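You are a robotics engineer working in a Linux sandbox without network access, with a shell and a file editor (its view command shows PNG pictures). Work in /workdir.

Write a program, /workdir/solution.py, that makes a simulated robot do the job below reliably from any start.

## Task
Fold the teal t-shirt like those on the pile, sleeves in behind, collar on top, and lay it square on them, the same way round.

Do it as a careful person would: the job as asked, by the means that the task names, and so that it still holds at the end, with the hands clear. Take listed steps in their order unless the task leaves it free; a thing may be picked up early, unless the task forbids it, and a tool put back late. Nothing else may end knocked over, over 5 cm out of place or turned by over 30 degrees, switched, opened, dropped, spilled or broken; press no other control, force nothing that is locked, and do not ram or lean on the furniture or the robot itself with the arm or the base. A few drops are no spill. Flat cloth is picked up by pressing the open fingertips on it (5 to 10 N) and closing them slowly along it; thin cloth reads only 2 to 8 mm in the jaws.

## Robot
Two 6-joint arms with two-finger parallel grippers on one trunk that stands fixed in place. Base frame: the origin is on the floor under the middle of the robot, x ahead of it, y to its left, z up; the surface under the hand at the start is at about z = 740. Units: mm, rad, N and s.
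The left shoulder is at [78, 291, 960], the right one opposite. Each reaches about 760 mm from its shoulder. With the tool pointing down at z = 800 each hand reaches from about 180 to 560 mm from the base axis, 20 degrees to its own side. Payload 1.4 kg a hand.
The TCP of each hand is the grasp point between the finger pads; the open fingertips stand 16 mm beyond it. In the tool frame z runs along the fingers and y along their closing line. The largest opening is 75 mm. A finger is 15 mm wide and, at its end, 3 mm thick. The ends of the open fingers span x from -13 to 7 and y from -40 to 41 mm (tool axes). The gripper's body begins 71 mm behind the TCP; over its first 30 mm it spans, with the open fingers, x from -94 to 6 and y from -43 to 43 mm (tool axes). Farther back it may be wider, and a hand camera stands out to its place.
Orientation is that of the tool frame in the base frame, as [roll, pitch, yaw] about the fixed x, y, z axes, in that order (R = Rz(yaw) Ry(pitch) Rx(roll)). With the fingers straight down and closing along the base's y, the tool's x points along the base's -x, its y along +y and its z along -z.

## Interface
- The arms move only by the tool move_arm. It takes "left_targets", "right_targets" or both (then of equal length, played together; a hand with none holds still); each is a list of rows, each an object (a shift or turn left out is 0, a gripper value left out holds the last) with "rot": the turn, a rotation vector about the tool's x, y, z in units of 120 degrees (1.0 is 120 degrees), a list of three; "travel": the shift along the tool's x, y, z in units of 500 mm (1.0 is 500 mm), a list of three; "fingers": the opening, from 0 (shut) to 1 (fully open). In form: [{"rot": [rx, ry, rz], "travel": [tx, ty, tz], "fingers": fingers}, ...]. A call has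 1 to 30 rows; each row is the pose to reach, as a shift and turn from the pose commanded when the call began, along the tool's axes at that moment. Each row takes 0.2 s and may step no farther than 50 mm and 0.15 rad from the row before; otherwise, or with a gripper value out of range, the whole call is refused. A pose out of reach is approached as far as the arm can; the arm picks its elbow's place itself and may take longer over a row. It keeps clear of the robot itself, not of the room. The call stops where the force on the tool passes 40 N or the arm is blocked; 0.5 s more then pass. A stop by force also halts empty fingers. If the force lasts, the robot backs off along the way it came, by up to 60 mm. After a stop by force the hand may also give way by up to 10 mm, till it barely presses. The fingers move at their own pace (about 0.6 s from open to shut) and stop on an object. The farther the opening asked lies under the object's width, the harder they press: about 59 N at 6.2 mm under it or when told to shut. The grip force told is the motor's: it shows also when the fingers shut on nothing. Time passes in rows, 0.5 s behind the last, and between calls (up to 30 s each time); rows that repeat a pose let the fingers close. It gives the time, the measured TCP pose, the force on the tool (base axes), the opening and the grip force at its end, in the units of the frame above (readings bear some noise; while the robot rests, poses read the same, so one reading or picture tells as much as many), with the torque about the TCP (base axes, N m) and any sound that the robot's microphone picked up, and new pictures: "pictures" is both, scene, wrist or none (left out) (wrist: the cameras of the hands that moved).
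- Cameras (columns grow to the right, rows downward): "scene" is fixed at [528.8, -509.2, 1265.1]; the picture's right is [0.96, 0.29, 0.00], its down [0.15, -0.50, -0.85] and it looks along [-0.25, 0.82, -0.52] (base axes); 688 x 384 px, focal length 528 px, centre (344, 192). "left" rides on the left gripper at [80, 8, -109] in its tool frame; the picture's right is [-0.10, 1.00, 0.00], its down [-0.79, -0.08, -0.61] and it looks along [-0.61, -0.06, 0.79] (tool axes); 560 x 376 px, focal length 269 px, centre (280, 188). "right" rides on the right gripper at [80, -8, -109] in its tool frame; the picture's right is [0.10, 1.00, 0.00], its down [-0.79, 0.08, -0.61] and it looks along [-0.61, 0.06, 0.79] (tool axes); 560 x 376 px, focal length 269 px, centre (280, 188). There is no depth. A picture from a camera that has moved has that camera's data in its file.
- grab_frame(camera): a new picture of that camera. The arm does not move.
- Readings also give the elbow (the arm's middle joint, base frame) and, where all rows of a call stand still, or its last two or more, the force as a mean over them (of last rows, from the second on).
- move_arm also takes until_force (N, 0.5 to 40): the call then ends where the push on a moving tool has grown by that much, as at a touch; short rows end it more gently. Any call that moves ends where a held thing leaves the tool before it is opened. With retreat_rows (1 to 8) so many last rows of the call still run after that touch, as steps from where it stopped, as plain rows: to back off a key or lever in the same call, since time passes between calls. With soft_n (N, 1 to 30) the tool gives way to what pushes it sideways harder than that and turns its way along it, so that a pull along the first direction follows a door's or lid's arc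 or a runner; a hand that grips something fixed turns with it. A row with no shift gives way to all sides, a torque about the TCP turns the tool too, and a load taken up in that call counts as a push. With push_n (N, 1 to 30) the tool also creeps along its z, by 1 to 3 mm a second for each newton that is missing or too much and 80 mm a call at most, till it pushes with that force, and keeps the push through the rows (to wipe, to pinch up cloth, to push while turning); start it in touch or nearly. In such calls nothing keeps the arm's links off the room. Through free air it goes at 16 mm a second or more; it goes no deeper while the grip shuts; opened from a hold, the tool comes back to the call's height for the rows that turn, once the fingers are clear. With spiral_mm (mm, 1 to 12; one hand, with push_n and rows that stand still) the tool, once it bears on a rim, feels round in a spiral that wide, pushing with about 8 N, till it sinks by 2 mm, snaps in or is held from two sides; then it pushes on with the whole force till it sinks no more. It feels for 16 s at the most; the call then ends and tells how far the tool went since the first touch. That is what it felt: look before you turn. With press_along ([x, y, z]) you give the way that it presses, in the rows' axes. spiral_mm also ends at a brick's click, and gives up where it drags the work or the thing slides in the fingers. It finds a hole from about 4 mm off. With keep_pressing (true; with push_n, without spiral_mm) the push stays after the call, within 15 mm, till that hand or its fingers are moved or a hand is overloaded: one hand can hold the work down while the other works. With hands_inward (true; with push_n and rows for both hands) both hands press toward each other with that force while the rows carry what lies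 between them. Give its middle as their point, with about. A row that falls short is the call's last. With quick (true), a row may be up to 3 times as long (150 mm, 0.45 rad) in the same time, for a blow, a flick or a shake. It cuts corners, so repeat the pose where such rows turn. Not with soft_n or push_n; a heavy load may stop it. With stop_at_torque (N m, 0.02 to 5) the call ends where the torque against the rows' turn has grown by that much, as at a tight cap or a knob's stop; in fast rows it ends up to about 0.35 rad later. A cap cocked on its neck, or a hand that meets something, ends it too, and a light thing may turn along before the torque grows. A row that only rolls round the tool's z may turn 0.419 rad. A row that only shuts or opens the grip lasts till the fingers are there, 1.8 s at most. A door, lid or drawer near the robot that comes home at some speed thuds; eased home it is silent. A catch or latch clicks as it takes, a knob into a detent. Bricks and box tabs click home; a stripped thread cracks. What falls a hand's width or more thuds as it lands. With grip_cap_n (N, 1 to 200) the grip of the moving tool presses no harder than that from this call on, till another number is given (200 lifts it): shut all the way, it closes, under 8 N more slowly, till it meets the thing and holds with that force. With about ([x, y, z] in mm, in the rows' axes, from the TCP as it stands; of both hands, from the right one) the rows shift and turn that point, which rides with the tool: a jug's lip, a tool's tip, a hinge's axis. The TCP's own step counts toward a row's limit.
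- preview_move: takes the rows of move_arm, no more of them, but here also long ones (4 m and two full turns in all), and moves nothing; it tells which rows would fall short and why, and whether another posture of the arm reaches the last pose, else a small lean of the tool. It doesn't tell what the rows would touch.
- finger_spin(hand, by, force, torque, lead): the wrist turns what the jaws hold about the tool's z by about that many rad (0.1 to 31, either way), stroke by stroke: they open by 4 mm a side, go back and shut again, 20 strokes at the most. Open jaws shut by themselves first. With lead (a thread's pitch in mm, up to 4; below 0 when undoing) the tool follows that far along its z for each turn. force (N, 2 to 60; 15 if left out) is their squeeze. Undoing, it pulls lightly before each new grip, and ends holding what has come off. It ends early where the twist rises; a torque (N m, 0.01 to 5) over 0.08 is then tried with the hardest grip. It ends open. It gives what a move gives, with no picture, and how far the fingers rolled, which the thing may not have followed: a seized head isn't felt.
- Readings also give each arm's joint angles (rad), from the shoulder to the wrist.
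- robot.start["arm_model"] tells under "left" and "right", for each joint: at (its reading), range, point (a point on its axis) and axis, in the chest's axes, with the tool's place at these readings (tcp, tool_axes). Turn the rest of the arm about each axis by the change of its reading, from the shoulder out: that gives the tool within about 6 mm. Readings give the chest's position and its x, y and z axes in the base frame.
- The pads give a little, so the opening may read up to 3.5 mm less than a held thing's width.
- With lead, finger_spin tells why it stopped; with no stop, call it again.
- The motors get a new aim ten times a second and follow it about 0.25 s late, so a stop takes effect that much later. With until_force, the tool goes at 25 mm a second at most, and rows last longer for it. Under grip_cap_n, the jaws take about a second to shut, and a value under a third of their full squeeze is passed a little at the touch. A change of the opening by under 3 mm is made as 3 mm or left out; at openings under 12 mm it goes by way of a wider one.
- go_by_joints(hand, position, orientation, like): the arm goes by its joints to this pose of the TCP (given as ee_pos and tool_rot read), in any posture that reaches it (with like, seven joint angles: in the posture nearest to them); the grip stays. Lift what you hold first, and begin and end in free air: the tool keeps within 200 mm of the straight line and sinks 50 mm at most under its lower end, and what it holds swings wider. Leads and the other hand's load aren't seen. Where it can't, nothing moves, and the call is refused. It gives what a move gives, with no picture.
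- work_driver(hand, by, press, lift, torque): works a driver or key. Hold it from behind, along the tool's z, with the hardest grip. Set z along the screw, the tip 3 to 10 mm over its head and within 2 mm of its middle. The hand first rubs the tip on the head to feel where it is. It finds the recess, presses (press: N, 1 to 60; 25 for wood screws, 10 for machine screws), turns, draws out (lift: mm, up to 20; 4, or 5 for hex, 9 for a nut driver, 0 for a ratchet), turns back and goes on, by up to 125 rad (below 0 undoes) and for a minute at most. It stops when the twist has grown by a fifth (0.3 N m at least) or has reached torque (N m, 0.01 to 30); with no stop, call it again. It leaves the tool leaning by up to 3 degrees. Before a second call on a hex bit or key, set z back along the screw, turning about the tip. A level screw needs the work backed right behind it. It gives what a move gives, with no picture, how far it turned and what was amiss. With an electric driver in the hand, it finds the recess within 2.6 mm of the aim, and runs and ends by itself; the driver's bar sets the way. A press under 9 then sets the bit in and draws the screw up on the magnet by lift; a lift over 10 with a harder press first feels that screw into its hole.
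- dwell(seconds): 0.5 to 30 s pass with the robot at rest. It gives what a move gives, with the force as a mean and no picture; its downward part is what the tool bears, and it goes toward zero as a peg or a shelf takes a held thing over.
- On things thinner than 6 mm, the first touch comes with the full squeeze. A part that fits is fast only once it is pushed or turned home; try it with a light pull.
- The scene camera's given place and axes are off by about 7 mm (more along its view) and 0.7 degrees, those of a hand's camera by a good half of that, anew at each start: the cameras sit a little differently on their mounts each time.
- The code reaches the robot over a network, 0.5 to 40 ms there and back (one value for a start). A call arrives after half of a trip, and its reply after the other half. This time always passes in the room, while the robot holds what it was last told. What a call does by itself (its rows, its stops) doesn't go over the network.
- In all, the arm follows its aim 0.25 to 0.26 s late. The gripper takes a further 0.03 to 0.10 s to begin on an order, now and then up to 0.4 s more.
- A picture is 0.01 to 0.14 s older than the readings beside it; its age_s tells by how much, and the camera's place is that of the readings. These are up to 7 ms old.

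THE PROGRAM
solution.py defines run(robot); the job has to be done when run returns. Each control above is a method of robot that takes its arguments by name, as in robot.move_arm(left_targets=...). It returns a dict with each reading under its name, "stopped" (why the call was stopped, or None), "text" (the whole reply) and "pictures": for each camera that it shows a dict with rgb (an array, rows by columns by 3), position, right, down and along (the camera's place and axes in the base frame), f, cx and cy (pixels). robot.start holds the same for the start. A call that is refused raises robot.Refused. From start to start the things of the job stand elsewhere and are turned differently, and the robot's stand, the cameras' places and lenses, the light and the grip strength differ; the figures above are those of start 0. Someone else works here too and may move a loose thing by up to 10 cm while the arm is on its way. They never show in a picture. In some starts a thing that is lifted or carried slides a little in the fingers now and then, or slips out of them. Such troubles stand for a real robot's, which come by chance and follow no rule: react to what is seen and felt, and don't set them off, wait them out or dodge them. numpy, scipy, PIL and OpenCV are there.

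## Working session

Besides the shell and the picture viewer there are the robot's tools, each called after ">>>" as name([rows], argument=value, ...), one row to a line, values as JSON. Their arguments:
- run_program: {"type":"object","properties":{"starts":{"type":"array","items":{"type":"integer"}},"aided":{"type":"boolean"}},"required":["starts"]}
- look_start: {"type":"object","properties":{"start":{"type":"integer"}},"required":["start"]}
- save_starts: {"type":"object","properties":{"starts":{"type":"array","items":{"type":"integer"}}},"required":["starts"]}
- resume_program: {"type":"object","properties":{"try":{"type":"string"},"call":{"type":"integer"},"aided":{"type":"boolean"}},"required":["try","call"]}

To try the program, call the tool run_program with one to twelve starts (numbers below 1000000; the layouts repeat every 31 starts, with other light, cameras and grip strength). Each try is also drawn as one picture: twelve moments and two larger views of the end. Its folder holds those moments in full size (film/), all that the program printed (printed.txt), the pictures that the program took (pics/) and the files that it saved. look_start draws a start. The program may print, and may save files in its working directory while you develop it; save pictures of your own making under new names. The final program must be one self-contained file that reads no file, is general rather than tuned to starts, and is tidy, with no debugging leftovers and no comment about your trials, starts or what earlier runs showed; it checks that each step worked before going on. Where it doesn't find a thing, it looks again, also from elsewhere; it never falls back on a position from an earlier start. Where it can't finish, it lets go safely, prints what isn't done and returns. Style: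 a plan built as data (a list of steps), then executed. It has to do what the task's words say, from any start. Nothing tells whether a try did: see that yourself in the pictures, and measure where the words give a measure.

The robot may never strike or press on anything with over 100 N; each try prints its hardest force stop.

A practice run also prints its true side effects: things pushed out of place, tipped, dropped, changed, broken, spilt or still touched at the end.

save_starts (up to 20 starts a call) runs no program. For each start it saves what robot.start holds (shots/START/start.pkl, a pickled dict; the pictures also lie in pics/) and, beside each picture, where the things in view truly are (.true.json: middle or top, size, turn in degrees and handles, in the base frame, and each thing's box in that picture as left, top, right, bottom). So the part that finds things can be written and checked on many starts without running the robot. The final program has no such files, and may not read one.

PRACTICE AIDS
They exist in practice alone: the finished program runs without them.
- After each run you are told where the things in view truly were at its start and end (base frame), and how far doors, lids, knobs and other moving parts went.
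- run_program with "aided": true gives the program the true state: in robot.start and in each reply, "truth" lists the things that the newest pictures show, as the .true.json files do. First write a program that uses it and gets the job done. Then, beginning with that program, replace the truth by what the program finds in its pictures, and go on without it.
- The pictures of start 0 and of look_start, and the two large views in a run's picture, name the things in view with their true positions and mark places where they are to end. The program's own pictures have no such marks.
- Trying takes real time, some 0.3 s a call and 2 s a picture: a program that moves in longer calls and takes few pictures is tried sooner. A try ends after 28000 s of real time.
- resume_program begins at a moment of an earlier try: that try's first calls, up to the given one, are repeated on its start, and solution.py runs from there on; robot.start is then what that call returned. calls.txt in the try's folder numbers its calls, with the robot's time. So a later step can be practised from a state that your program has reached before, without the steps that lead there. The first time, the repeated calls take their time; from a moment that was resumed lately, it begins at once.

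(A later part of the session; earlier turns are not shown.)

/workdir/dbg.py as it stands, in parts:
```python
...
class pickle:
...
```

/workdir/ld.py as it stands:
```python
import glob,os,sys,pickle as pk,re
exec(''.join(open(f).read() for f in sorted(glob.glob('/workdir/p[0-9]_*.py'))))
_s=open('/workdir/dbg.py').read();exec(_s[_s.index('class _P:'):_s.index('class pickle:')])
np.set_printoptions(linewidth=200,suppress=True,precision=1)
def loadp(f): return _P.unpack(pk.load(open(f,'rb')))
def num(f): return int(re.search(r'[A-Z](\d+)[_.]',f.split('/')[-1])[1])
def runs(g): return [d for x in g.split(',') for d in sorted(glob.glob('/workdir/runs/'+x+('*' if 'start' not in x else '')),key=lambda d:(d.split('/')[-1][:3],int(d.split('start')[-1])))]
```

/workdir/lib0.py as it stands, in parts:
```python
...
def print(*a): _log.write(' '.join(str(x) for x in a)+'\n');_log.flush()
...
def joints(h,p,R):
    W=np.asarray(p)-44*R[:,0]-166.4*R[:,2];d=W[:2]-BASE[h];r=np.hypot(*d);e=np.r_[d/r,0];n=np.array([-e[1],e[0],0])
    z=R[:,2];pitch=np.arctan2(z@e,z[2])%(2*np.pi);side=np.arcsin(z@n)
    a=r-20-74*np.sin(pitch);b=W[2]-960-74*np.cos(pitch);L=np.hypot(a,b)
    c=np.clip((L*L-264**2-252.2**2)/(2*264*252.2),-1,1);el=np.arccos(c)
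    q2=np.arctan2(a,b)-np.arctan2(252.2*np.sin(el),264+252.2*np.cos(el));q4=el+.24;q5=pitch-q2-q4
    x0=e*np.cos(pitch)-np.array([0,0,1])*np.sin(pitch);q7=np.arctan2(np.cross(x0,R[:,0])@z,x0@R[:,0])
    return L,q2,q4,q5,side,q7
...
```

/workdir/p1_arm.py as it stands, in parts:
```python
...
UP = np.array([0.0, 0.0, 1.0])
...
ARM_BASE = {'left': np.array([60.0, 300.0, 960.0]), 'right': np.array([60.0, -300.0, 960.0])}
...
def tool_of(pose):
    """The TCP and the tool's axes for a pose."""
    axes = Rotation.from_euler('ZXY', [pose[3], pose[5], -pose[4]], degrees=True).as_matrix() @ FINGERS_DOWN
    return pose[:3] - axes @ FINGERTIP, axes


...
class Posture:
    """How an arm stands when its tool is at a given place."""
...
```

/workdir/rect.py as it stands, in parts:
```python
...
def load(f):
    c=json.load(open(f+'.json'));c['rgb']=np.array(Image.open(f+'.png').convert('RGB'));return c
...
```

```bash
cd /workdir; cat > y1.py <<'E'
import glob,pickle,numpy as np
exec(open('p1_arm.py').read())
np.set_printoptions(linewidth=200,suppress=True,precision=2)
def angles(p):
    tcp,axes=tool_of(p);P=Posture('right',tcp,axes);L=P.links
    out=np.cross(L[3][:,1],UP);yaw=np.arctan2(out[1],out[0])
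    f=lambda l:np.arctan2(l[:,2]@out,l[2,2])%(2*np.pi)
    lean=np.arctan2(L[3][:,2]@out,L[3][2,2]);fore=f(L[2]);pitch=f(L[1])
    side=np.arcsin(axes[:,2]@L[3][:,1]);spin=np.arctan2(np.linalg.det([L[1][:,0],axes[:,0],axes[:,2]]),L[1][:,0]@axes[:,0])
    return np.degrees([yaw,lean,fore-lean,pitch-fore,side,spin])
if __name__=='__main__':
  for f in sorted(glob.glob('runs/059*/rec.pkl'))[:2]:
    rec=pickle.load(open(f,'rb'));print(f)
    for k,(n,i,c,r,q,keys) in enumerate(rec[:48]):
        dq=angles(c)-angles(rec[k-1][2]) if i else np.zeros(6)
        print(n,i,c[:2].round(),'lag',(r-c)[:3].round(1),'dq',dq[:5].round(1),'qlag',(angles(r)-angles(c))[:5])
E
python3 y1.py
```

```text
runs/059_start11/rec.pkl
1 0 [352. -14.] lag [1.  2.5 5.5] dq [0. 0. 0. 0. 0.] qlag [-0.08 -0.6  -0.47  0.35  0.39]
1 1 [364. -35.] lag [-3.6 -0.6 -6.6] dq [-3.  -2.   3.6 -2.  -0.2] qlag [ 0.12  1.12 -0.31  0.31  0.45]
1 2 [377. -56.] lag [-2.3  0.2 -5.1] dq [-3.2 -1.7  3.  -1.8 -0.2] qlag [ 0.1   0.98 -0.43  0.29  0.34]
1 3 [389. -78.] lag [-2.6  1.  -5. ] dq [-3.3 -1.4  2.5 -1.5 -0.1] qlag [ 0.21  1.07 -0.6   0.42  0.33]
1 4 [401. -99.] lag [-2.1  1.  -4.9] dq [-3.4 -1.1  1.9 -1.3 -0.1] qlag [ 0.13  0.83 -0.23  0.01  0.38]
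1 5 [ 414. -120.] lag [-2.1  1.4 -4.6] dq [-3.5 -0.8  1.4 -1.1 -0.1] qlag [ 0.23  0.8  -0.23  0.04  0.26]
1 6 [ 426. -141.] lag [-2.4  1.1 -5.1] dq [-3.5 -0.5  0.9 -0.9 -0.1] qlag [ 0.21  0.87 -0.24  0.12  0.26]
1 7 [ 439. -162.] lag [-1.7  0.9 -4.6] dq [-3.5 -0.2  0.4 -0.7 -0. ] qlag [ 0.13  0.83 -0.31  0.13  0.24]
1 8 [ 451. -183.] lag [-2.9  0.5 -4.6] dq [-3.5  0.1 -0.2 -0.5  0. ] qlag [ 0.2   0.72 -0.09  0.23  0.1 ]
2 0 [ 327. -697.] lag [0.8 1.1 2.2] dq [0. 0. 0. 0. 0.] qlag [ 0.29 -0.34  0.11  0.19 -0.39]
2 1 [ 331. -670.] lag [-3.5  1.3 -7.7] dq [ 1.3 -2.   4.7  0.7  2.3] qlag [-0.09  0.78  0.38 -0.21 -0.51]
2 2 [ 334. -643.] lag [-1.1 -0.9 -7.9] dq [ 1.3 -1.7  4.3  0.8  2.2] qlag [-0.11  1.3  -0.58 -0.15 -0.23]
2 3 [ 336. -616.] lag [-2.   0.6 -6. ] dq [ 2.2 -6.  11.6 -5.5  0.1] qlag [-0.08  1.14 -0.53  0.32 -0.22]
2 4 [ 338. -590.] lag [-2.5 -0.3 -5.6] dq [ 2.3 -5.   9.3 -4.4  0.1] qlag [-0.16  0.86 -0.12 -0.08 -0.33]
2 5 [ 339. -563.] lag [-2.  0. -5.] dq [ 2.5 -4.3  8.  -3.7  0.1] qlag [-0.04  0.97 -0.37  0.17 -0.34]
2 6 [ 339. -536.] lag [-1.6  0.5 -4.4] dq [ 2.6 -3.9  7.1 -3.2  0.1] qlag [-0.04  1.07 -0.55  0.43 -0.16]
2 7 [ 338. -509.] lag [-1.6  0.2 -3.9] dq [ 2.8 -3.6  6.4 -2.9  0.2] qlag [-0.04  1.05 -0.61  0.52 -0.23]
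2 8 [ 337. -482.] lag [-2.3  0.6 -4. ] dq [ 3.  -3.4  5.9 -2.6  0.2] qlag [-0.16  0.66  0.14 -0.13  0.  ]
2 9 [ 335. -455.] lag [-1.4 -0.5 -3. ] dq [ 3.2 -3.2  5.4 -2.3  0.2] qlag [-0.12  0.8  -0.37  0.27 -0.18]
2 10 [ 332. -428.] lag [-1.  -0.2 -3. ] dq [ 3.5 -3.   5.  -2.1  0.2] qlag [-0.08  0.74 -0.23  0.03 -0.06]
3 0 [ 274. -538.] lag [ 0.7 -2.3  2.7] dq [0. 0. 0. 0. 0.] qlag [ 0.07 -0.36 -0.34  0.16 -0.29]
3 1 [ 285. -516.] lag [-1.2 -0.6 -3.4] dq [ 3.6 -2.5  4.  -2.   0.3] qlag [-0.02  0.73 -0.23 -0.09 -0.38]
3 2 [ 297. -493.] lag [-0.6 -0.7 -3.4] dq [ 3.9 -2.2  3.4 -1.8  0.3] qlag [-0.04  1.02 -0.58  0.17 -0.22]
3 3 [ 308. -470.] lag [-1.6 -0.9 -3.2] dq [ 4.2 -1.9  2.9 -1.6  0.3] qlag [-0.12  0.97 -0.54  0.32 -0.36]
3 4 [ 320. -448.] lag [-1.1 -0.2 -2.7] dq [ 4.5 -1.5  2.3 -1.5  0.2] qlag [-0.01  0.6  -0.15 -0.02 -0.26]
3 5 [ 333. -426.] lag [-1.5 -1.2 -2.6] dq [ 4.7 -1.1  1.7 -1.3  0.1] qlag [-0.38  0.72 -0.25  0.06  0.02]
4 0 [ 381. -189.] lag [1.5 1.2 4. ] dq [0. 0. 0. 0. 0.] qlag [-0.22 -0.7  -0.12  0.13  0.52]
4 1 [ 368. -214.] lag [-2.7  1.8 -3.6] dq [-2.8 -3.8  6.5 -2.8 -0.2] qlag [ 0.21  0.96 -0.43  0.45  0.46]
4 2 [ 356. -238.] lag [-2.1  1.9 -2.7] dq [-3.1 -3.6  6.  -2.5 -0.2] qlag [ 0.38  0.82 -0.36  0.37  0.1 ]
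4 3 [ 342. -262.] lag [-2.   1.9 -2.1] dq [-3.4 -3.4  5.5 -2.2 -0.3] qlag [ 0.29  0.56 -0.16  0.21  0.24]
4 4 [ 329. -286.] lag [-1.2  2.  -2.1] dq [-3.7 -3.3  5.1 -2.  -0.3] qlag [ 0.23  0.58 -0.19  0.1   0.32]
4 5 [ 314. -310.] lag [-0.6  1.4 -1.5] dq [-4.1 -3.1  4.7 -1.8 -0.3] qlag [ 0.23  0.52 -0.22  0.15  0.14]
5 0 [ 441. -427.] lag [2.6 0.8 4.5] dq [0. 0. 0. 0. 0.] qlag [ 0.05 -0.6  -0.23  0.16  0.29]
5 1 [ 438. -457.] lag [0.4 1.3 1.8] dq [-4.2  1.7 -3.   1.3 -0. ] qlag [ 0.1  -0.66  0.59 -0.39  0.24]
5 2 [ 433. -486.] lag [0.7 0.1 2.6] dq [-4.2  1.6 -2.9  1.4 -0. ] qlag [-0.02 -0.51  0.19 -0.01  0.17]
5 3 [ 425. -515.] lag [-0.3  1.8  2.2] dq [-4.1  1.6 -2.9  1.4 -0. ] qlag [ 0.22 -0.87  0.98 -0.48  0.01]
5 4 [ 415. -543.] lag [1.5 0.9 3.2] dq [-4.   1.6 -2.9  1.4 -0. ] qlag [ 0.23 -0.45  0.04  0.12 -0.07]
5 5 [ 403. -569.] lag [1.5 1.  2.3] dq [-4.   1.5 -2.8  1.4 -0. ] qlag [ 0.24 -0.35  0.08  0.02 -0.05]
5 6 [ 388. -595.] lag [1.2 1.  2.3] dq [-3.9  1.5 -2.7  1.3  0. ] qlag [ 0.26 -0.39  0.17  0.02 -0.14]
5 7 [ 371. -620.] lag [0.9 1.4 2.3] dq [-3.9  1.4 -2.6  1.3  0. ] qlag [ 0.3  -0.59  0.56 -0.26 -0.21]
6 0 [ 279. -574.] lag [ 1.2 -2.2  4.3] dq [0. 0. 0. 0. 0.] qlag [ 0.22 -0.62 -0.29  0.17 -0.45]
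6 1 [ 274. -543.] lag [-1.5 -0.4 -3. ] dq [ 1.2 -6.2 10.6 -4.9  0.7] qlag [-0.12  0.92 -0.59  0.4  -0.22]
6 2 [ 272. -512.] lag [-1.5 -0.6 -3.4] dq [ 1.9 -5.7  9.4 -4.3  0.7] qlag [ 0.08  1.02 -0.63  0.36 -0.58]
6 3 [ 272. -480.] lag [-1.3 -1.5 -2.9] dq [ 2.7 -5.4  8.3 -3.7  0.7] qlag [-0.1   1.02 -0.65  0.29 -0.43]
6 4 [ 274. -449.] lag [-1.3 -0.3 -2.4] dq [ 3.7 -5.   7.3 -3.3  0.6] qlag [-0.11  0.85 -0.4   0.26 -0.18]
6 5 [ 280. -418.] lag [-1.1 -0.5 -1.2] dq [ 4.9 -4.6  6.2 -2.8  0.5] qlag [-0.08  0.76 -0.59  0.6  -0.24]
6 6 [ 288. -388.] lag [-0.8 -0.3 -1.1] dq [ 6.2 -3.9  4.9 -2.5  0.3] qlag [-0.08  0.69 -0.5   0.44 -0.11]
6 7 [ 298. -358.] lag [-0.8  0.3 -1.1] dq [ 7.5 -3.   3.5 -2.2  0. ] qlag [-0.03  0.46 -0.19  0.2  -0.01]
runs/059_start13/rec.pkl
1 0 [ 420. -437.] lag [ 1.8 -2.1  5.7] dq [0. 0. 0. 0. 0.] qlag [ 0.02 -0.75 -0.35  0.35 -0.34]
1 1 [ 435. -412.] lag [-1.9 -2.2  2.3] dq [ 4.2  1.1 -1.8  0.7  0. ] qlag [-0.31 -0.71  0.53 -0.14 -0.22]
1 2 [ 449. -387.] lag [ 0.3 -1.6  2.5] dq [ 4.1  1.1 -2.   0.7  0. ] qlag [-0.1  -0.52  0.15 -0.05 -0.25]
1 3 [ 460. -362.] lag [ 0.7 -1.7  4.3] dq [ 4.1  1.2 -2.1  0.8  0. ] qlag [-0.14 -0.79  0.2  -0.03 -0.14]
1 4 [ 471. -335.] lag [-0.5 -1.1  2.8] dq [ 4.   1.3 -2.2  0.9  0. ] qlag [-0.11 -0.84  0.71 -0.41 -0.13]
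1 5 [ 479. -308.] lag [-0.4 -2.   1.8] dq [ 3.9  1.3 -2.4  1.   0. ] qlag [-0.25 -0.48  0.35 -0.15 -0.08]
1 6 [ 486. -281.] lag [ 1.5 -2.6  2.6] dq [ 3.9  1.4 -2.5  1.   0. ] qlag [-0.28 -0.34 -0.07  0.   -0.1 ]
1 7 [ 491. -253.] lag [ 1.3 -1.9  3.7] dq [ 3.8  1.5 -2.6  1.1  0. ] qlag [-0.19 -0.47 -0.11  0.19 -0.14]
1 8 [ 494. -224.] lag [ 1.3 -2.   1.8] dq [ 3.7  1.5 -2.8  1.2  0. ] qlag [-0.25 -0.43  0.31 -0.37 -0.05]
2 0 [ 523. -396.] lag [3.9 1.2 7.5] dq [0. 0. 0. 0. 0.] qlag [ 0.04 -0.61 -0.74  0.42  0.38]
2 1 [ 524. -423.] lag [-0.9  2.5  3.3] dq [-3.3  0.8 -1.5  0.4 -0. ] qlag [ 0.18 -0.73  0.51  0.06  0.3 ]
2 2 [ 523. -450.] lag [0.2 1.9 4.1] dq [-3.3  1.1 -2.1  0.6  0. ] qlag [ 0.21 -0.8   0.53 -0.12  0.07]
2 3 [ 523. -478.] lag [0.5 1.3 3.7] dq [-3.2  1.5 -2.7  1.   0. ] qlag [ 0.19 -0.9   0.87 -0.56 -0.08]
2 4 [ 521. -505.] lag [1.2 0.6 4.6] dq [-3.1  1.8 -3.5  1.3  0. ] qlag [ 0.15 -0.89  0.7  -0.5  -0.12]
2 5 [ 520. -532.] lag [1.9 0.3 3.4] dq [-3.   2.3 -4.3  1.7  0. ] qlag [ 0.17 -0.91  1.06 -1.07 -0.19]
2 6 [ 518. -559.] lag [1.1 0.6 5.3] dq [-3.   2.8 -5.4  2.3  0. ] qlag [ 0.2  -1.19  1.22 -0.81 -0.28]
2 7 [ 515. -586.] lag [ 2.  -0.8  4.9] dq [-2.9  3.6 -7.1  3.2  0.1] qlag [ 0.07 -0.32 -0.4   0.1  -0.15]
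3 0 [ 374. -215.] lag [2.5 0.3 2.5] dq [0. 0. 0. 0. 0.] qlag [-0.05 -0.11 -0.49  0.32 -0.17]
3 1 [ 392. -237.] lag [-0.4  0.6 -0.2] dq [-4.7  2.2 -3.4  1.1 -0. ] qlag [ 0.23 -0.1   0.29 -0.31 -0.2 ]
3 2 [ 408. -259.] lag [-0.2  1.8 -0.5] dq [-4.5  2.3 -3.5  1.2 -0. ] qlag [ 0.26 -0.23  0.47 -0.6   0.07]
3 3 [ 423. -283.] lag [1.  2.  0.6] dq [-4.4  2.3 -3.6  1.3 -0. ] qlag [ 0.34 -0.14  0.11 -0.34 -0.12]
3 4 [ 435. -308.] lag [0.1 2.  1.2] dq [-4.2  2.3 -3.7  1.5 -0. ] qlag [ 0.35 -0.26  0.12 -0.05 -0.09]
3 5 [ 446. -334.] lag [0.3 2.1 2.1] dq [-4.1  2.3 -3.8  1.6 -0. ] qlag [ 0.37 -0.61  0.5  -0.37 -0.11]
3 6 [ 454. -360.] lag [0.3 1.4 2.1] dq [-4.   2.3 -3.9  1.6 -0. ] qlag [ 0.19 -0.58  0.43 -0.28  0.04]
3 7 [ 461. -388.] lag [-0.6  2.3  1.9] dq [-3.9  2.3 -4.   1.7 -0. ] qlag [ 0.32 -0.77  0.84 -0.51  0.01]
4 0 [ 492. -435.] lag [ 2.9 -0.3  7.4] dq [0. 0. 0. 0. 0.] qlag [ 0.16 -0.48 -0.93  0.71 -0.2 ]
4 1 [ 484. -407.] lag [ 1.2 -2.4  3.7] dq [2.3 0.2 0.6 2.6 2.2] qlag [-0.02 -0.51 -0.11  0.05 -0.64]
4 2 [ 473. -380.] lag [-1.3 -2.4 -3.3] dq [ 3.2 -4.5  8.7 -4.  -0.2] qlag [-0.26  0.77 -0.56  0.4  -0.32]
4 3 [ 460. -354.] lag [-2.5 -1.  -4.5] dq [ 3.3 -4.1  7.8 -3.5 -0.2] qlag [-0.23  0.73 -0.05  0.17 -0.04]
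4 4 [ 445. -329.] lag [-2.4  0.1 -4.1] dq [ 3.3 -3.9  7.2 -3.2 -0.2] qlag [-0.07  0.54  0.21 -0.04 -0.01]
4 5 [ 428. -306.] lag [-1.8 -0.5 -3.3] dq [ 3.4 -3.7  6.8 -2.9 -0.2] qlag [-0.2   0.48  0.15 -0.05  0.11]
4 6 [ 409. -284.] lag [-0.9  0.7 -3.7] dq [ 3.5 -3.6  6.4 -2.7 -0.1] qlag [-0.11  0.95 -0.44  0.29  0.34]
4 7 [ 388. -264.] lag [-1.5  0.5 -3.2] dq [ 3.6 -3.5  6.2 -2.5 -0.1] qlag [-0.08  0.61  0.01 -0.    0.22]
4 8 [ 366. -245.] lag [-0.9  1.4 -3.1] dq [ 3.7 -3.5  6.  -2.4 -0.1] qlag [ 0.12  0.71 -0.15  0.01  0.1 ]
4 9 [ 342. -229.] lag [ 0.5 -0.1 -2.1] dq [ 3.8 -3.5  5.8 -2.2 -0.1] qlag [-0.15  0.62 -0.31  0.01  0.13]
4 10 [ 317. -214.] lag [ 0.1  0.6 -2.3] dq [ 4.  -3.5  5.6 -2.  -0.1] qlag [ 0.02  0.74 -0.36  0.07  0.04]
4 11 [ 291. -202.] lag [-0.1 -0.5 -1.4] dq [ 4.2 -3.5  5.5 -1.9 -0. ] qlag [-0.19  0.67 -0.4   0.32  0.05]
4 12 [ 263. -192.] lag [ 0.4 -0.5 -1.5] dq [ 4.5 -3.6  5.3 -1.7 -0. ] qlag [-0.29  0.73 -0.4   0.2   0.11]
5 0 [ 483. -103.] lag [0.4 0.8 4.4] dq [0. 0. 0. 0. 0.] qlag [ 0.26 -0.87  0.52 -0.16 -0.56]
5 1 [458. -94.] lag [-1.4 -4.8 -6.5] dq [ 0.9 -2.5  5.9 -0.6  2.9] qlag [-0.35  1.17 -0.55  0.62 -0.35]
5 2 [434. -85.] lag [-0.5 -4.1 -5. ] dq [ 2.1 -6.  11.5 -5.7  0.3] qlag [-0.33  0.79 -0.2   0.22 -0.28]
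5 3 [410. -75.] lag [-0.1 -2.8 -4.9] dq [ 2.2 -4.8  9.  -4.5  0.3] qlag [-0.08  0.97 -0.56  0.4  -0.58]
5 4 [386. -65.] lag [-0.4 -1.9 -4.9] dq [ 2.5 -4.1  7.5 -3.7  0.3] qlag [-0.13  0.81 -0.18  0.01 -0.16]
5 5 [362. -55.] lag [-0.1 -2.1 -3.7] dq [ 2.7 -3.6  6.4 -3.2  0.3] qlag [-0.05  0.8  -0.48  0.4  -0.44]
5 6 [338. -45.] lag [ 0.4 -2.9 -3.9] dq [ 2.9 -3.2  5.6 -2.8  0.3] qlag [-0.25  0.87 -0.46  0.41 -0.29]
5 7 [315. -34.] lag [ 0.7 -2.3 -3.2] dq [ 3.1 -2.8  4.8 -2.5  0.3] qlag [-0.11  1.02 -0.89  0.85 -0.49]
5 8 [291. -23.] lag [ 1.2 -2.  -2.5] dq [ 3.4 -2.5  4.2 -2.2  0.3] qlag [-0.2   1.   -0.98  0.9  -0.31]
6 0 [ 492. -268.] lag [ 3.3 -0.9  7.3] dq [0. 0. 0. 0. 0.] qlag [ 0.02 -0.52 -0.94  0.79 -0.25]
```

```bash
cd /workdir; cat > y2.py <<'E'
from y1 import *
A=[]
for f in sorted(glob.glob('runs/059*/rec.pkl')):
    rec=pickle.load(open(f,'rb'));R=[]
    for k,(n,i,c,r,q,keys) in enumerate(rec):
        rad=np.linalg.norm((c-np.r_[ARM_BASE['right'],0,0,0])[:2])
        if not i: R.append((rad,0,(r-c)[2],9,0));continue
        p=rec[k-1][2];dq=angles(c)-angles(p);w=lambda p:np.linalg.norm((Posture('right',*tool_of(p)).joints[3][1]-ARM_BASE['right'])[:2])
        R.append((rad,dq[1],(r-c)[2],i,w(c)-w(p)))
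    R=np.array(R);A.append(R);s=''
    for m in(R[:,3]==9)&(R[:,1]==0),R[:,1]<-.7,R[:,1]>.7:
        k=(R[m,2]@R[m,0])/(R[m,0]@R[m,0]);s+=' | n%2d k400 %.1f sd %.1f'%(m.sum(),400*k,np.std(R[m,2]-k*R[m,0]))
    print(f,s)
A=np.vstack(A)
for m in A[:,1]==0,A[:,1]<-.7,A[:,1]>.7:
    X=np.c_[A[m,0]-400,np.ones(m.sum())];k=np.linalg.lstsq(X,A[m,2],rcond=None)[0];e=A[m,2]-X@k;print(k*[100,1],e.std(),e.min(),e.max())
m=(abs(A[:,1])<=.7)&(A[:,1]!=0);print(A[m][np.argsort(A[m,1])])
E
python3 y2.py
```

```text
runs/059_start11/rec.pkl  | n 9 k400 4.4 sd 1.3 | n37 k400 -4.5 sd 1.1 | n15 k400 2.4 sd 0.5
runs/059_start13/rec.pkl  | n 9 k400 5.8 sd 1.3 | n32 k400 -4.0 sd 0.9 | n30 k400 2.9 sd 1.2
runs/059_start18/rec.pkl  | n 9 k400 4.6 sd 0.9 | n47 k400 -4.7 sd 1.1 | n22 k400 2.0 sd 0.6
runs/059_start19/rec.pkl  | n 9 k400 5.8 sd 0.8 | n53 k400 -4.0 sd 1.0 | n 4 k400 3.5 sd 0.7
runs/059_start22/rec.pkl  | n 9 k400 5.8 sd 0.8 | n58 k400 -3.1 sd 0.9 | n 9 k400 3.3 sd 0.9
runs/059_start28/rec.pkl  | n 9 k400 4.6 sd 0.6 | n39 k400 -4.1 sd 0.8 | n23 k400 2.1 sd 0.9
runs/059_start30/rec.pkl  | n 9 k400 5.3 sd 0.7 | n44 k400 -4.2 sd 0.9 | n14 k400 2.4 sd 0.8
runs/059_start9/rec.pkl  | n 9 k400 5.8 sd 0.6 | n53 k400 -4.0 sd 1.2 | n 4 k400 1.9 sd 1.6
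[1.58 5.29] 1.0752746135281865 -4.277431258619712 2.067899805932658
[-1.99 -4.42] 0.8856036519594116 -2.6722561960239144 5.134350688791777
[1.62 2.34] 0.777346941340529 -3.429377045323779 2.170819288737953
[[476.82  -0.66  -5.36   3.    -1.61]
 [380.21  -0.65  -2.8    6.    -3.34]
 [311.57  -0.65  -1.7    6.    -3.66]
 [311.57  -0.65  -1.9    6.    -3.66]
 [359.33  -0.6   -4.11   4.    -3.31]
 [279.64  -0.58  -0.64   6.    -3.11]
 [387.07  -0.57  -3.7    3.    -3.02]
 [432.54  -0.55  -5.95   4.    -2.58]
 [479.26  -0.53  -5.01   2.    -1.26]
 [399.11  -0.49  -5.05   6.    -2.65]
 [485.16  -0.49  -7.38   3.    -1.54]
 [454.92  -0.48  -4.55   6.    -2.15]
 [454.92  -0.48  -5.25   6.    -2.15]
 [304.    -0.46  -2.84   9.    -2.52]
 [360.2   -0.4   -4.03   5.    -2.22]
 [481.36  -0.39   0.64   1.    -0.91]
 [486.27  -0.38   0.52  12.    -0.9 ]
 [429.62  -0.37  -1.62   2.    -1.81]
 [316.13  -0.29  -0.7    7.    -1.63]
 [316.13  -0.29  -2.3    7.    -1.63]
 [390.97  -0.26  -4.11   4.    -1.32]
 [316.29  -0.22   1.9    1.    -1.21]
 [487.14  -0.22  -7.08   4.    -0.69]
 [402.96  -0.2   -4.59   7.    -1.08]
 [487.99  -0.19  -1.02  11.    -0.44]
 [362.23  -0.19  -4.16   6.    -1.11]
 [436.59  -0.19  -6.35   5.    -0.87]
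 [308.29  -0.17  -2.66  10.    -0.9 ]
 [458.64  -0.17  -5.43   7.    -0.75]
 [458.64  -0.17  -4.93   7.    -0.75]
 [434.78  -0.01  -1.87   3.    -0.04]
 [320.46   0.     0.89   2.     0.07]
 [489.26   0.     1.55  10.     0.02]
 [453.73   0.01   5.85   1.     0.07]
 [365.4    0.01  -3.62   7.     0.02]
 [439.74   0.02   2.37   7.     0.05]
 [489.98   0.05  -7.21   5.     0.17]
 [396.51   0.06  -4.65   5.     0.39]
 [322.65   0.08  -1.22   8.     0.43]
 [322.65   0.08  -2.22   8.     0.43]
 [440.39   0.09   2.78   6.     0.31]
 [408.32   0.1   -4.55   8.     0.5 ]
 [314.14   0.12  -2.41  11.     0.74]
 [440.79   0.15   3.28   5.     0.56]
 [463.71   0.15  -5.93   8.     0.65]
 [463.71   0.15  -4.44   8.     0.65]
 [442.3    0.17  -5.78   6.     0.85]
 [490.08   0.2    3.71   9.     0.48]
 [440.94   0.21   2.36   4.     0.82]
 [369.66   0.22  -3.21   8.     1.14]
 [436.83   0.23   3.67   1.    -0.07]
 [325.85   0.23   0.86   3.     1.35]
 [457.98   0.25   5.     2.     1.1 ]
 [440.84   0.27   2.34   3.     1.07]
 [493.66   0.31  -6.25   6.     1.02]
 [440.49   0.33   2.81   2.     1.31]
 [441.59   0.35  -1.95   4.     1.73]
 [403.62   0.38  -4.31   6.     2.09]
 [490.44   0.39   0.66   8.     0.94]
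 [439.9    0.39   3.27   1.     1.55]
 [321.47   0.4   -2.27  12.     2.37]
 [330.99   0.44  -2.37   9.     2.49]
 [330.99   0.44   0.23   9.     2.49]
 [332.39   0.45   1.11   4.     2.62]
 [470.08   0.47  -3.47   9.     2.05]
 [470.08   0.47  -6.37   9.     2.05]
 [463.21   0.49   4.72   3.     2.13]
 [321.62   0.52   1.14   1.     2.97]
 [449.6    0.53  -2.85   7.     2.56]
 [490.35   0.56  -0.78   7.     1.4 ]
 [498.17   0.58   4.88   7.     1.87]
 [340.02   0.67   1.43   5.     3.85]
 [412.23   0.7   -0.51   7.     3.77]]
```

```bash
cd /workdir
cat ft.py | head -20; python3 ft.py '058*' G; cd runs; python3 ../mont.py 4 450 058_start3/J0_left.jpg 058_start3/J0_right.jpg 058_start3/J1_left.jpg 058_start3/J1_right.jpg 058_start19/J0_left.jpg 058_start19/J0_right.jpg 058_start19/J1_left.jpg 058_start19/J1_right.jpg 058_start22/J0_left.jpg 058_start22/J0_right.jpg 058_start22/J1_left.jpg 058_start22/J1_right.jpg; cat ../mont.py; cd ..; for s in 22 13 18 19 28 11 17 3 26 29 30; do echo $s $(sed -n '/STEP J/,/STEP K/p' runs/058_start$s/log.txt | grep -E '\[J' | grep -oE ' g[0-9]\.[0-9]' | tr -d '\n'); done
```

```text
from ld import *
for d in runs(sys.argv[1]):
  lg=open(d+'/log.txt').read();o=d[-11:]
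  for st in sys.argv[2]:
    if not os.path.exists(d+f'/state{st}.pkl'): continue
    sh=loadp(d+f'/state{st}.pkl')[-1].shirt;fr,L,W=sh.box();t=re.findall(r'truth own (.*) ext (.*) neck (\S+) top (\S+) ',lg.split('END '+st)[0])[-1]
    ext=fr.to_local(np.array(eval(t[1])));ext=ext[np.argsort(np.arctan2(ext[:,1],ext[:,0]))];own=fr.to_local(np.array(eval(t[0])));nk=fr.to_local(np.array(eval(t[2])))
    f=lambda a:' '.join('%4.0f,%4.0f'%tuple(p) for p in a)
    o+=' | %s %3.0fx%3.0f a%5.1f fl%5.1f ext %s hem %s neck %s top %s'%(st,L,W,fr.angle,sh.frame.angle-fr.angle,f(ext),f(own[:2]),f([nk]),t[3][:3])
  print(o)
/058_start3 | G 239x202 a  0.6 fl -0.4 ext -103, -71   88,-102   99, 103 -103, 102 hem   30,  38   45, -89 neck  114,   6 top 788
/058_start9 | G 233x193 a  3.1 fl  2.7 ext -114, -83   96,-110   91,  99 -103,  89 hem   80,  55   57, -64 neck  107,  -9 top 773
058_start11 | G 239x180 a  1.8 fl  2.4 ext -122, -82   95, -93  104,  86 -110,  87 hem   62,  22   54, -52 neck  106,  -4 top 773
058_start13 | G 240x178 a  1.9 fl -0.4 ext -116, -82  101, -88   99,  79 -117,  80 hem   36,  34   51, -42 neck  105,   2 top 777
058_start17 | G 234x192 a  2.7 fl  2.5 ext -113, -85  102, -87   95,  99 -117,  80 hem   41,  42   45, -45 neck  104,  -0 top 775
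058_start18 | G 237x182 a  4.7 fl  2.3 ext -121, -86   85,-108  102,  78 -117,  78 hem   68,  37   43, -49 neck  101, -10 top 778
058_start19 | G 243x183 a -1.4 fl  0.6 ext -117, -79   91, -92   88, 101 -104,  83 hem   43,  37   37, -18 neck  105,   7 top 784
058_start22 | G 236x184 a  0.9 fl  2.1 ext -116, -83   98, -91   98,  95 -116,  84 hem   29,  35   21, -32 neck  107,   6 top 774
058_start26 | G 242x194 a 10.4 fl -2.7 ext -120, -83   84,-113  109,  60 -115,  80 hem   55,  62   48, -31 neck  104, -26 top 775
058_start28 | G 231x180 a  2.7 fl  3.7 ext -103, -86   98, -97  101,  87 -113,  73 hem   83,  30   65, -47 neck  107,  -2 top 774
058_start29 | G 241x180 a  0.7 fl  1.0 ext -119, -77   89,-100   88,  96 -119,  75 hem   51,  27   50, -44 neck  103,   6 top 775
058_start30 | G 236x184 a -3.0 fl  1.1 ext -115, -80   99, -91   94,  97 -112,  81 hem   39,  31   66, -48 neck  103,  -3 top 777
import sys
from PIL import Image,ImageDraw
def mont(files,out,cols=3,w=460):
    ims=[]
    for f in files:
        i=Image.open(f).convert('RGB');h=int(w*376/560);i=i.resize((w,int(w*i.height/i.width)),Image.LANCZOS)
        c=Image.new('RGB',(w,max(h,i.height)));c.paste(i,(0,0));ImageDraw.Draw(c).text((3,3),f.split('/')[-1],fill=(255,255,0));ims.append(c)
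    h=max(i.height for i in ims)
    o=Image.new('RGB',(w*cols,h*((len(ims)+cols-1)//cols)))
    for k,i in enumerate(ims): o.paste(i,(k%cols*w,k//cols*h))
    o.save(out)
if __name__=='__main__':
    mont(sys.argv[3:],'/workdir/pics/m.png',int(sys.argv[1]),int(sys.argv[2]))
22 g5.5 g2.9 g2.7 g0.0 g4.5 g5.3 g4.3 g5.2 g4.3 g5.2 g4.3
13 g5.1 g3.8 g5.1 g3.8 g5.1 g3.5 g5.1 g3.5
18 g3.9 g5.6 g3.6 g5.3 g3.4 g5.3 g3.4 g5.3
19 g1.9 g2.8 g1.9 g3.4 g1.9 g2.8 g2.5 g2.5 g2.8 g3.4 g2.2 g4.3 g4.3 g3.4 g4.3 g3.4 g4.0 g3.4
28 g4.2 g5.0 g4.0 g4.8 g4.0 g4.8 g4.0 g4.8
11 g4.4 g5.8 g4.3 g5.7 g4.2 g5.6 g4.2 g5.6
17 g4.3 g3.1 g4.3 g3.1 g4.1 g3.1 g4.1 g2.9
3 g3.4 g0.0 g0.0 g0.0 g1.9 g3.2 g0.0 g0.0 g0.0 g1.5
26 g2.4 g3.7 g3.1 g3.1 g3.7 g2.9 g3.7 g2.9 g3.5
29 g4.0 g3.6 g4.0 g3.6 g3.8 g3.6 g3.8 g3.4
30 g2.4 g4.9 g2.8 g1.4 g3.8 g3.8 g4.5 g3.8 g4.5 g3.8 g4.5
```

View /workdir/pics/m.png

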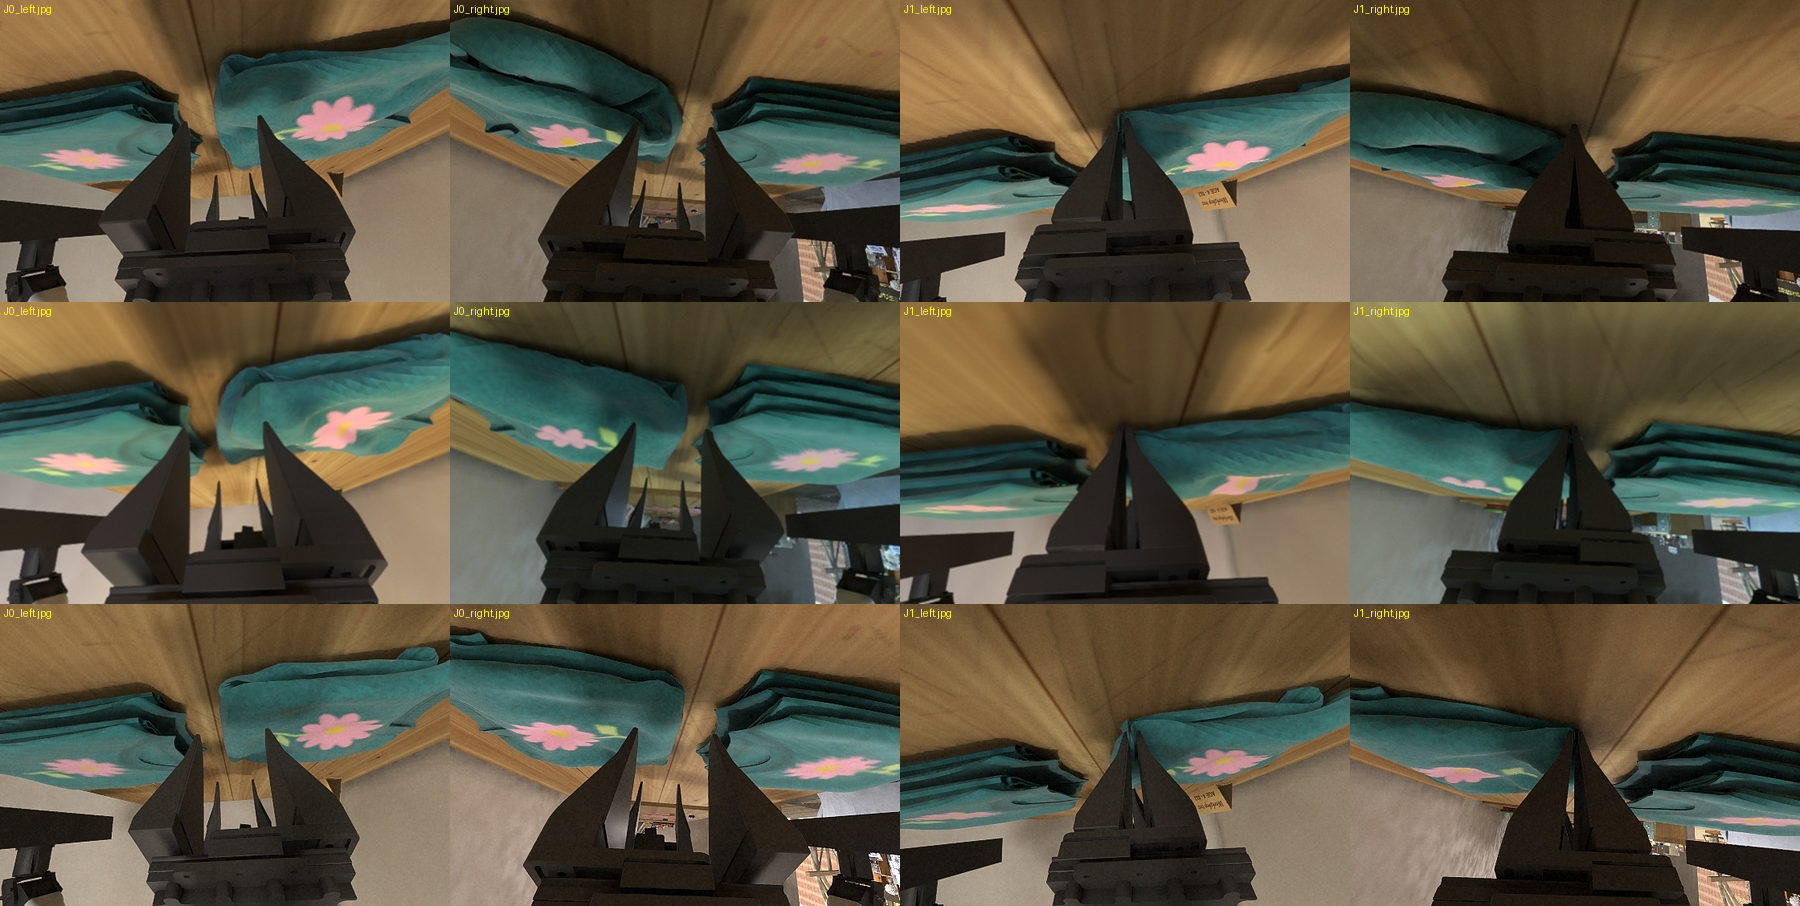

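```bash
cd /workdir; python3 ft.py '058*' F; cat tv.py | head -40; python3 tv.py '058*' FG
```

```text
/058_start3 | F 238x203 a  0.9 fl -1.3 ext -109, -70   94, -98   93, 104 -106, 101 hem   27,  37   46, -85 neck  111,   7 top 785
/058_start9 | F 237x192 a  1.3 fl  0.7 ext -110, -88   97,-107   88, 100 -104,  87 hem   77,  55   62, -62 neck  106,  -6 top 776
058_start11 | F 240x180 a  5.3 fl  1.3 ext -121, -82   97, -91  106,  88 -109,  87 hem   63,  24   54, -49 neck  107,  -2 top 775
058_start13 | F 243x177 a  5.0 fl  0.7 ext -118, -85  103, -90  101,  76 -116,  79 hem   32,  34   56, -44 neck  108,   1 top 778
058_start17 | F 240x191 a  0.2 fl  0.1 ext -118, -84   97, -92   94,  97 -118,  82 hem   43,  41   43, -41 neck  101,  -2 top 775
058_start18 | F 240x179 a  2.1 fl  0.6 ext -119, -85   88,-105  102,  82 -116,  79 hem   69,  39   43, -43 neck  103,  -7 top 778
058_start19 | F 244x185 a  2.0 fl  0.6 ext -119, -81   99, -88   93,  98 -103,  84 hem   42,  38   36, -15 neck  107,   9 top 785
058_start22 | F 240x185 a  1.5 fl  1.0 ext -118, -84   97, -93   97,  94 -119,  82 hem   24,  34   16, -32 neck  104,   4 top 774
058_start26 | F 247x178 a -0.8 fl  1.0 ext -109, -88   98, -90   98,  85 -127,  77 hem   44,  77   44,  -8 neck  104,   0 top 776
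058_start28 | F 235x181 a -1.0 fl  2.1 ext -105, -86   93, -96   97,  91 -106,  84 hem   77,  31   61, -41 neck  105,   0 top 776
058_start29 | F 244x183 a -0.1 fl  1.4 ext -123, -77   85,-100   85,  96 -122,  76 hem   41,  28   38, -34 neck  100,   5 top 777
058_start30 | F 240x184 a  1.9 fl -0.7 ext -117, -79   95, -96   97,  95 -112,  83 hem   31,  28   49, -41 neck  103,  -5 top 777
from ld import *
def ortho(v,cal,im,fr,hu,hv,z,s):
    pl,ax=v.corrected(cal);U,V=np.meshgrid(np.arange(hu,-hu,-s),np.arange(hv,-hv,-s),indexing='ij');P=fr.to_world(np.stack([U,V],-1))
    d=(np.dstack([P,0*U+z])-pl)@ax;uv=d[...,:2]/d[...,2:]*v.focal+v.centre-.5
    return cv2.remap(im,uv[...,0].astype('f4'),uv[...,1].astype('f4'),cv2.INTER_CUBIC),V
def tile(d,st,s=1.3,H=250,k=-1):
    fs=sorted(glob.glob(f'{d}/fit_{st}*.pkl'),key=num)
    if not fs: return None
    f=fs[k];views,guess,cal,others,sh=loadp(f);n=num(f);two=len(sh.lay.folded)==2
    fr=sh.box()[0] if two else Frame(*sh.frame.at(225,-85*sum(sh.lay.folded))[:2],sh.frame.angle);hv=135 if two else 200 if sh.lay.folded else 280
    small=sh.numbers[3]>100
    if small: s=s*150/H;H=150
    last={v.name:v for v in views};o={c:ortho(v,cal,cv2.imread(f'{d}/{st}{n}_{c}.jpg'),fr,H,hv,TABLE+sh.lay.print_height*.8,s) for c,v in last.items() if c!='scene' and os.path.exists(f'{d}/{st}{n}_{c}.jpg')}
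    im=o['right'][0]
    if 'left' in o:
        L,V=o['left'];w=np.clip(.5+V/30,0,1)[...,None];L=L*(np.median(im,axis=(0,1))/np.median(L,axis=(0,1)));im=w*L+(1-w)*im
    im=np.ascontiguousarray(np.clip(im*(125/np.percentile(im[...,1],60)),0,255).astype('u1'))
    for u,v in fr.to_local(sh.outline()): cv2.circle(im,(int((hv-v)/s),int((H-u)/s)),2,(0,0,255),-1)
    cv2.putText(im,d.split('/')[-1].replace('start','')+' '+st+(' %.0fx%.0f'%sh.box()[1:] if two else ''),(2,12),0,.45,(255,255,255),1);return im
if __name__=='__main__':
    T=[t for d in runs(sys.argv[1]) for st in sys.argv[2] for t in [tile(d,st,float(sys.argv[3]) if len(sys.argv)>3 else 1.5)] if t is not None];rows=[[]]
    for t in T:
        if sum(x.shape[1] for x in rows[-1])+t.shape[1]>1700: rows.append([])
        rows[-1].append(t)
    h=min(t.shape[0] for t in T);rows=[np.hstack([t[:h] for t in r]) for r in rows];W=max(r.shape[1] for r in rows)
    cv2.imwrite('/workdir/pics/m.png',np.vstack([np.pad(r,((0,0),(0,W-r.shape[1]),(0,0))) for r in rows]))
```

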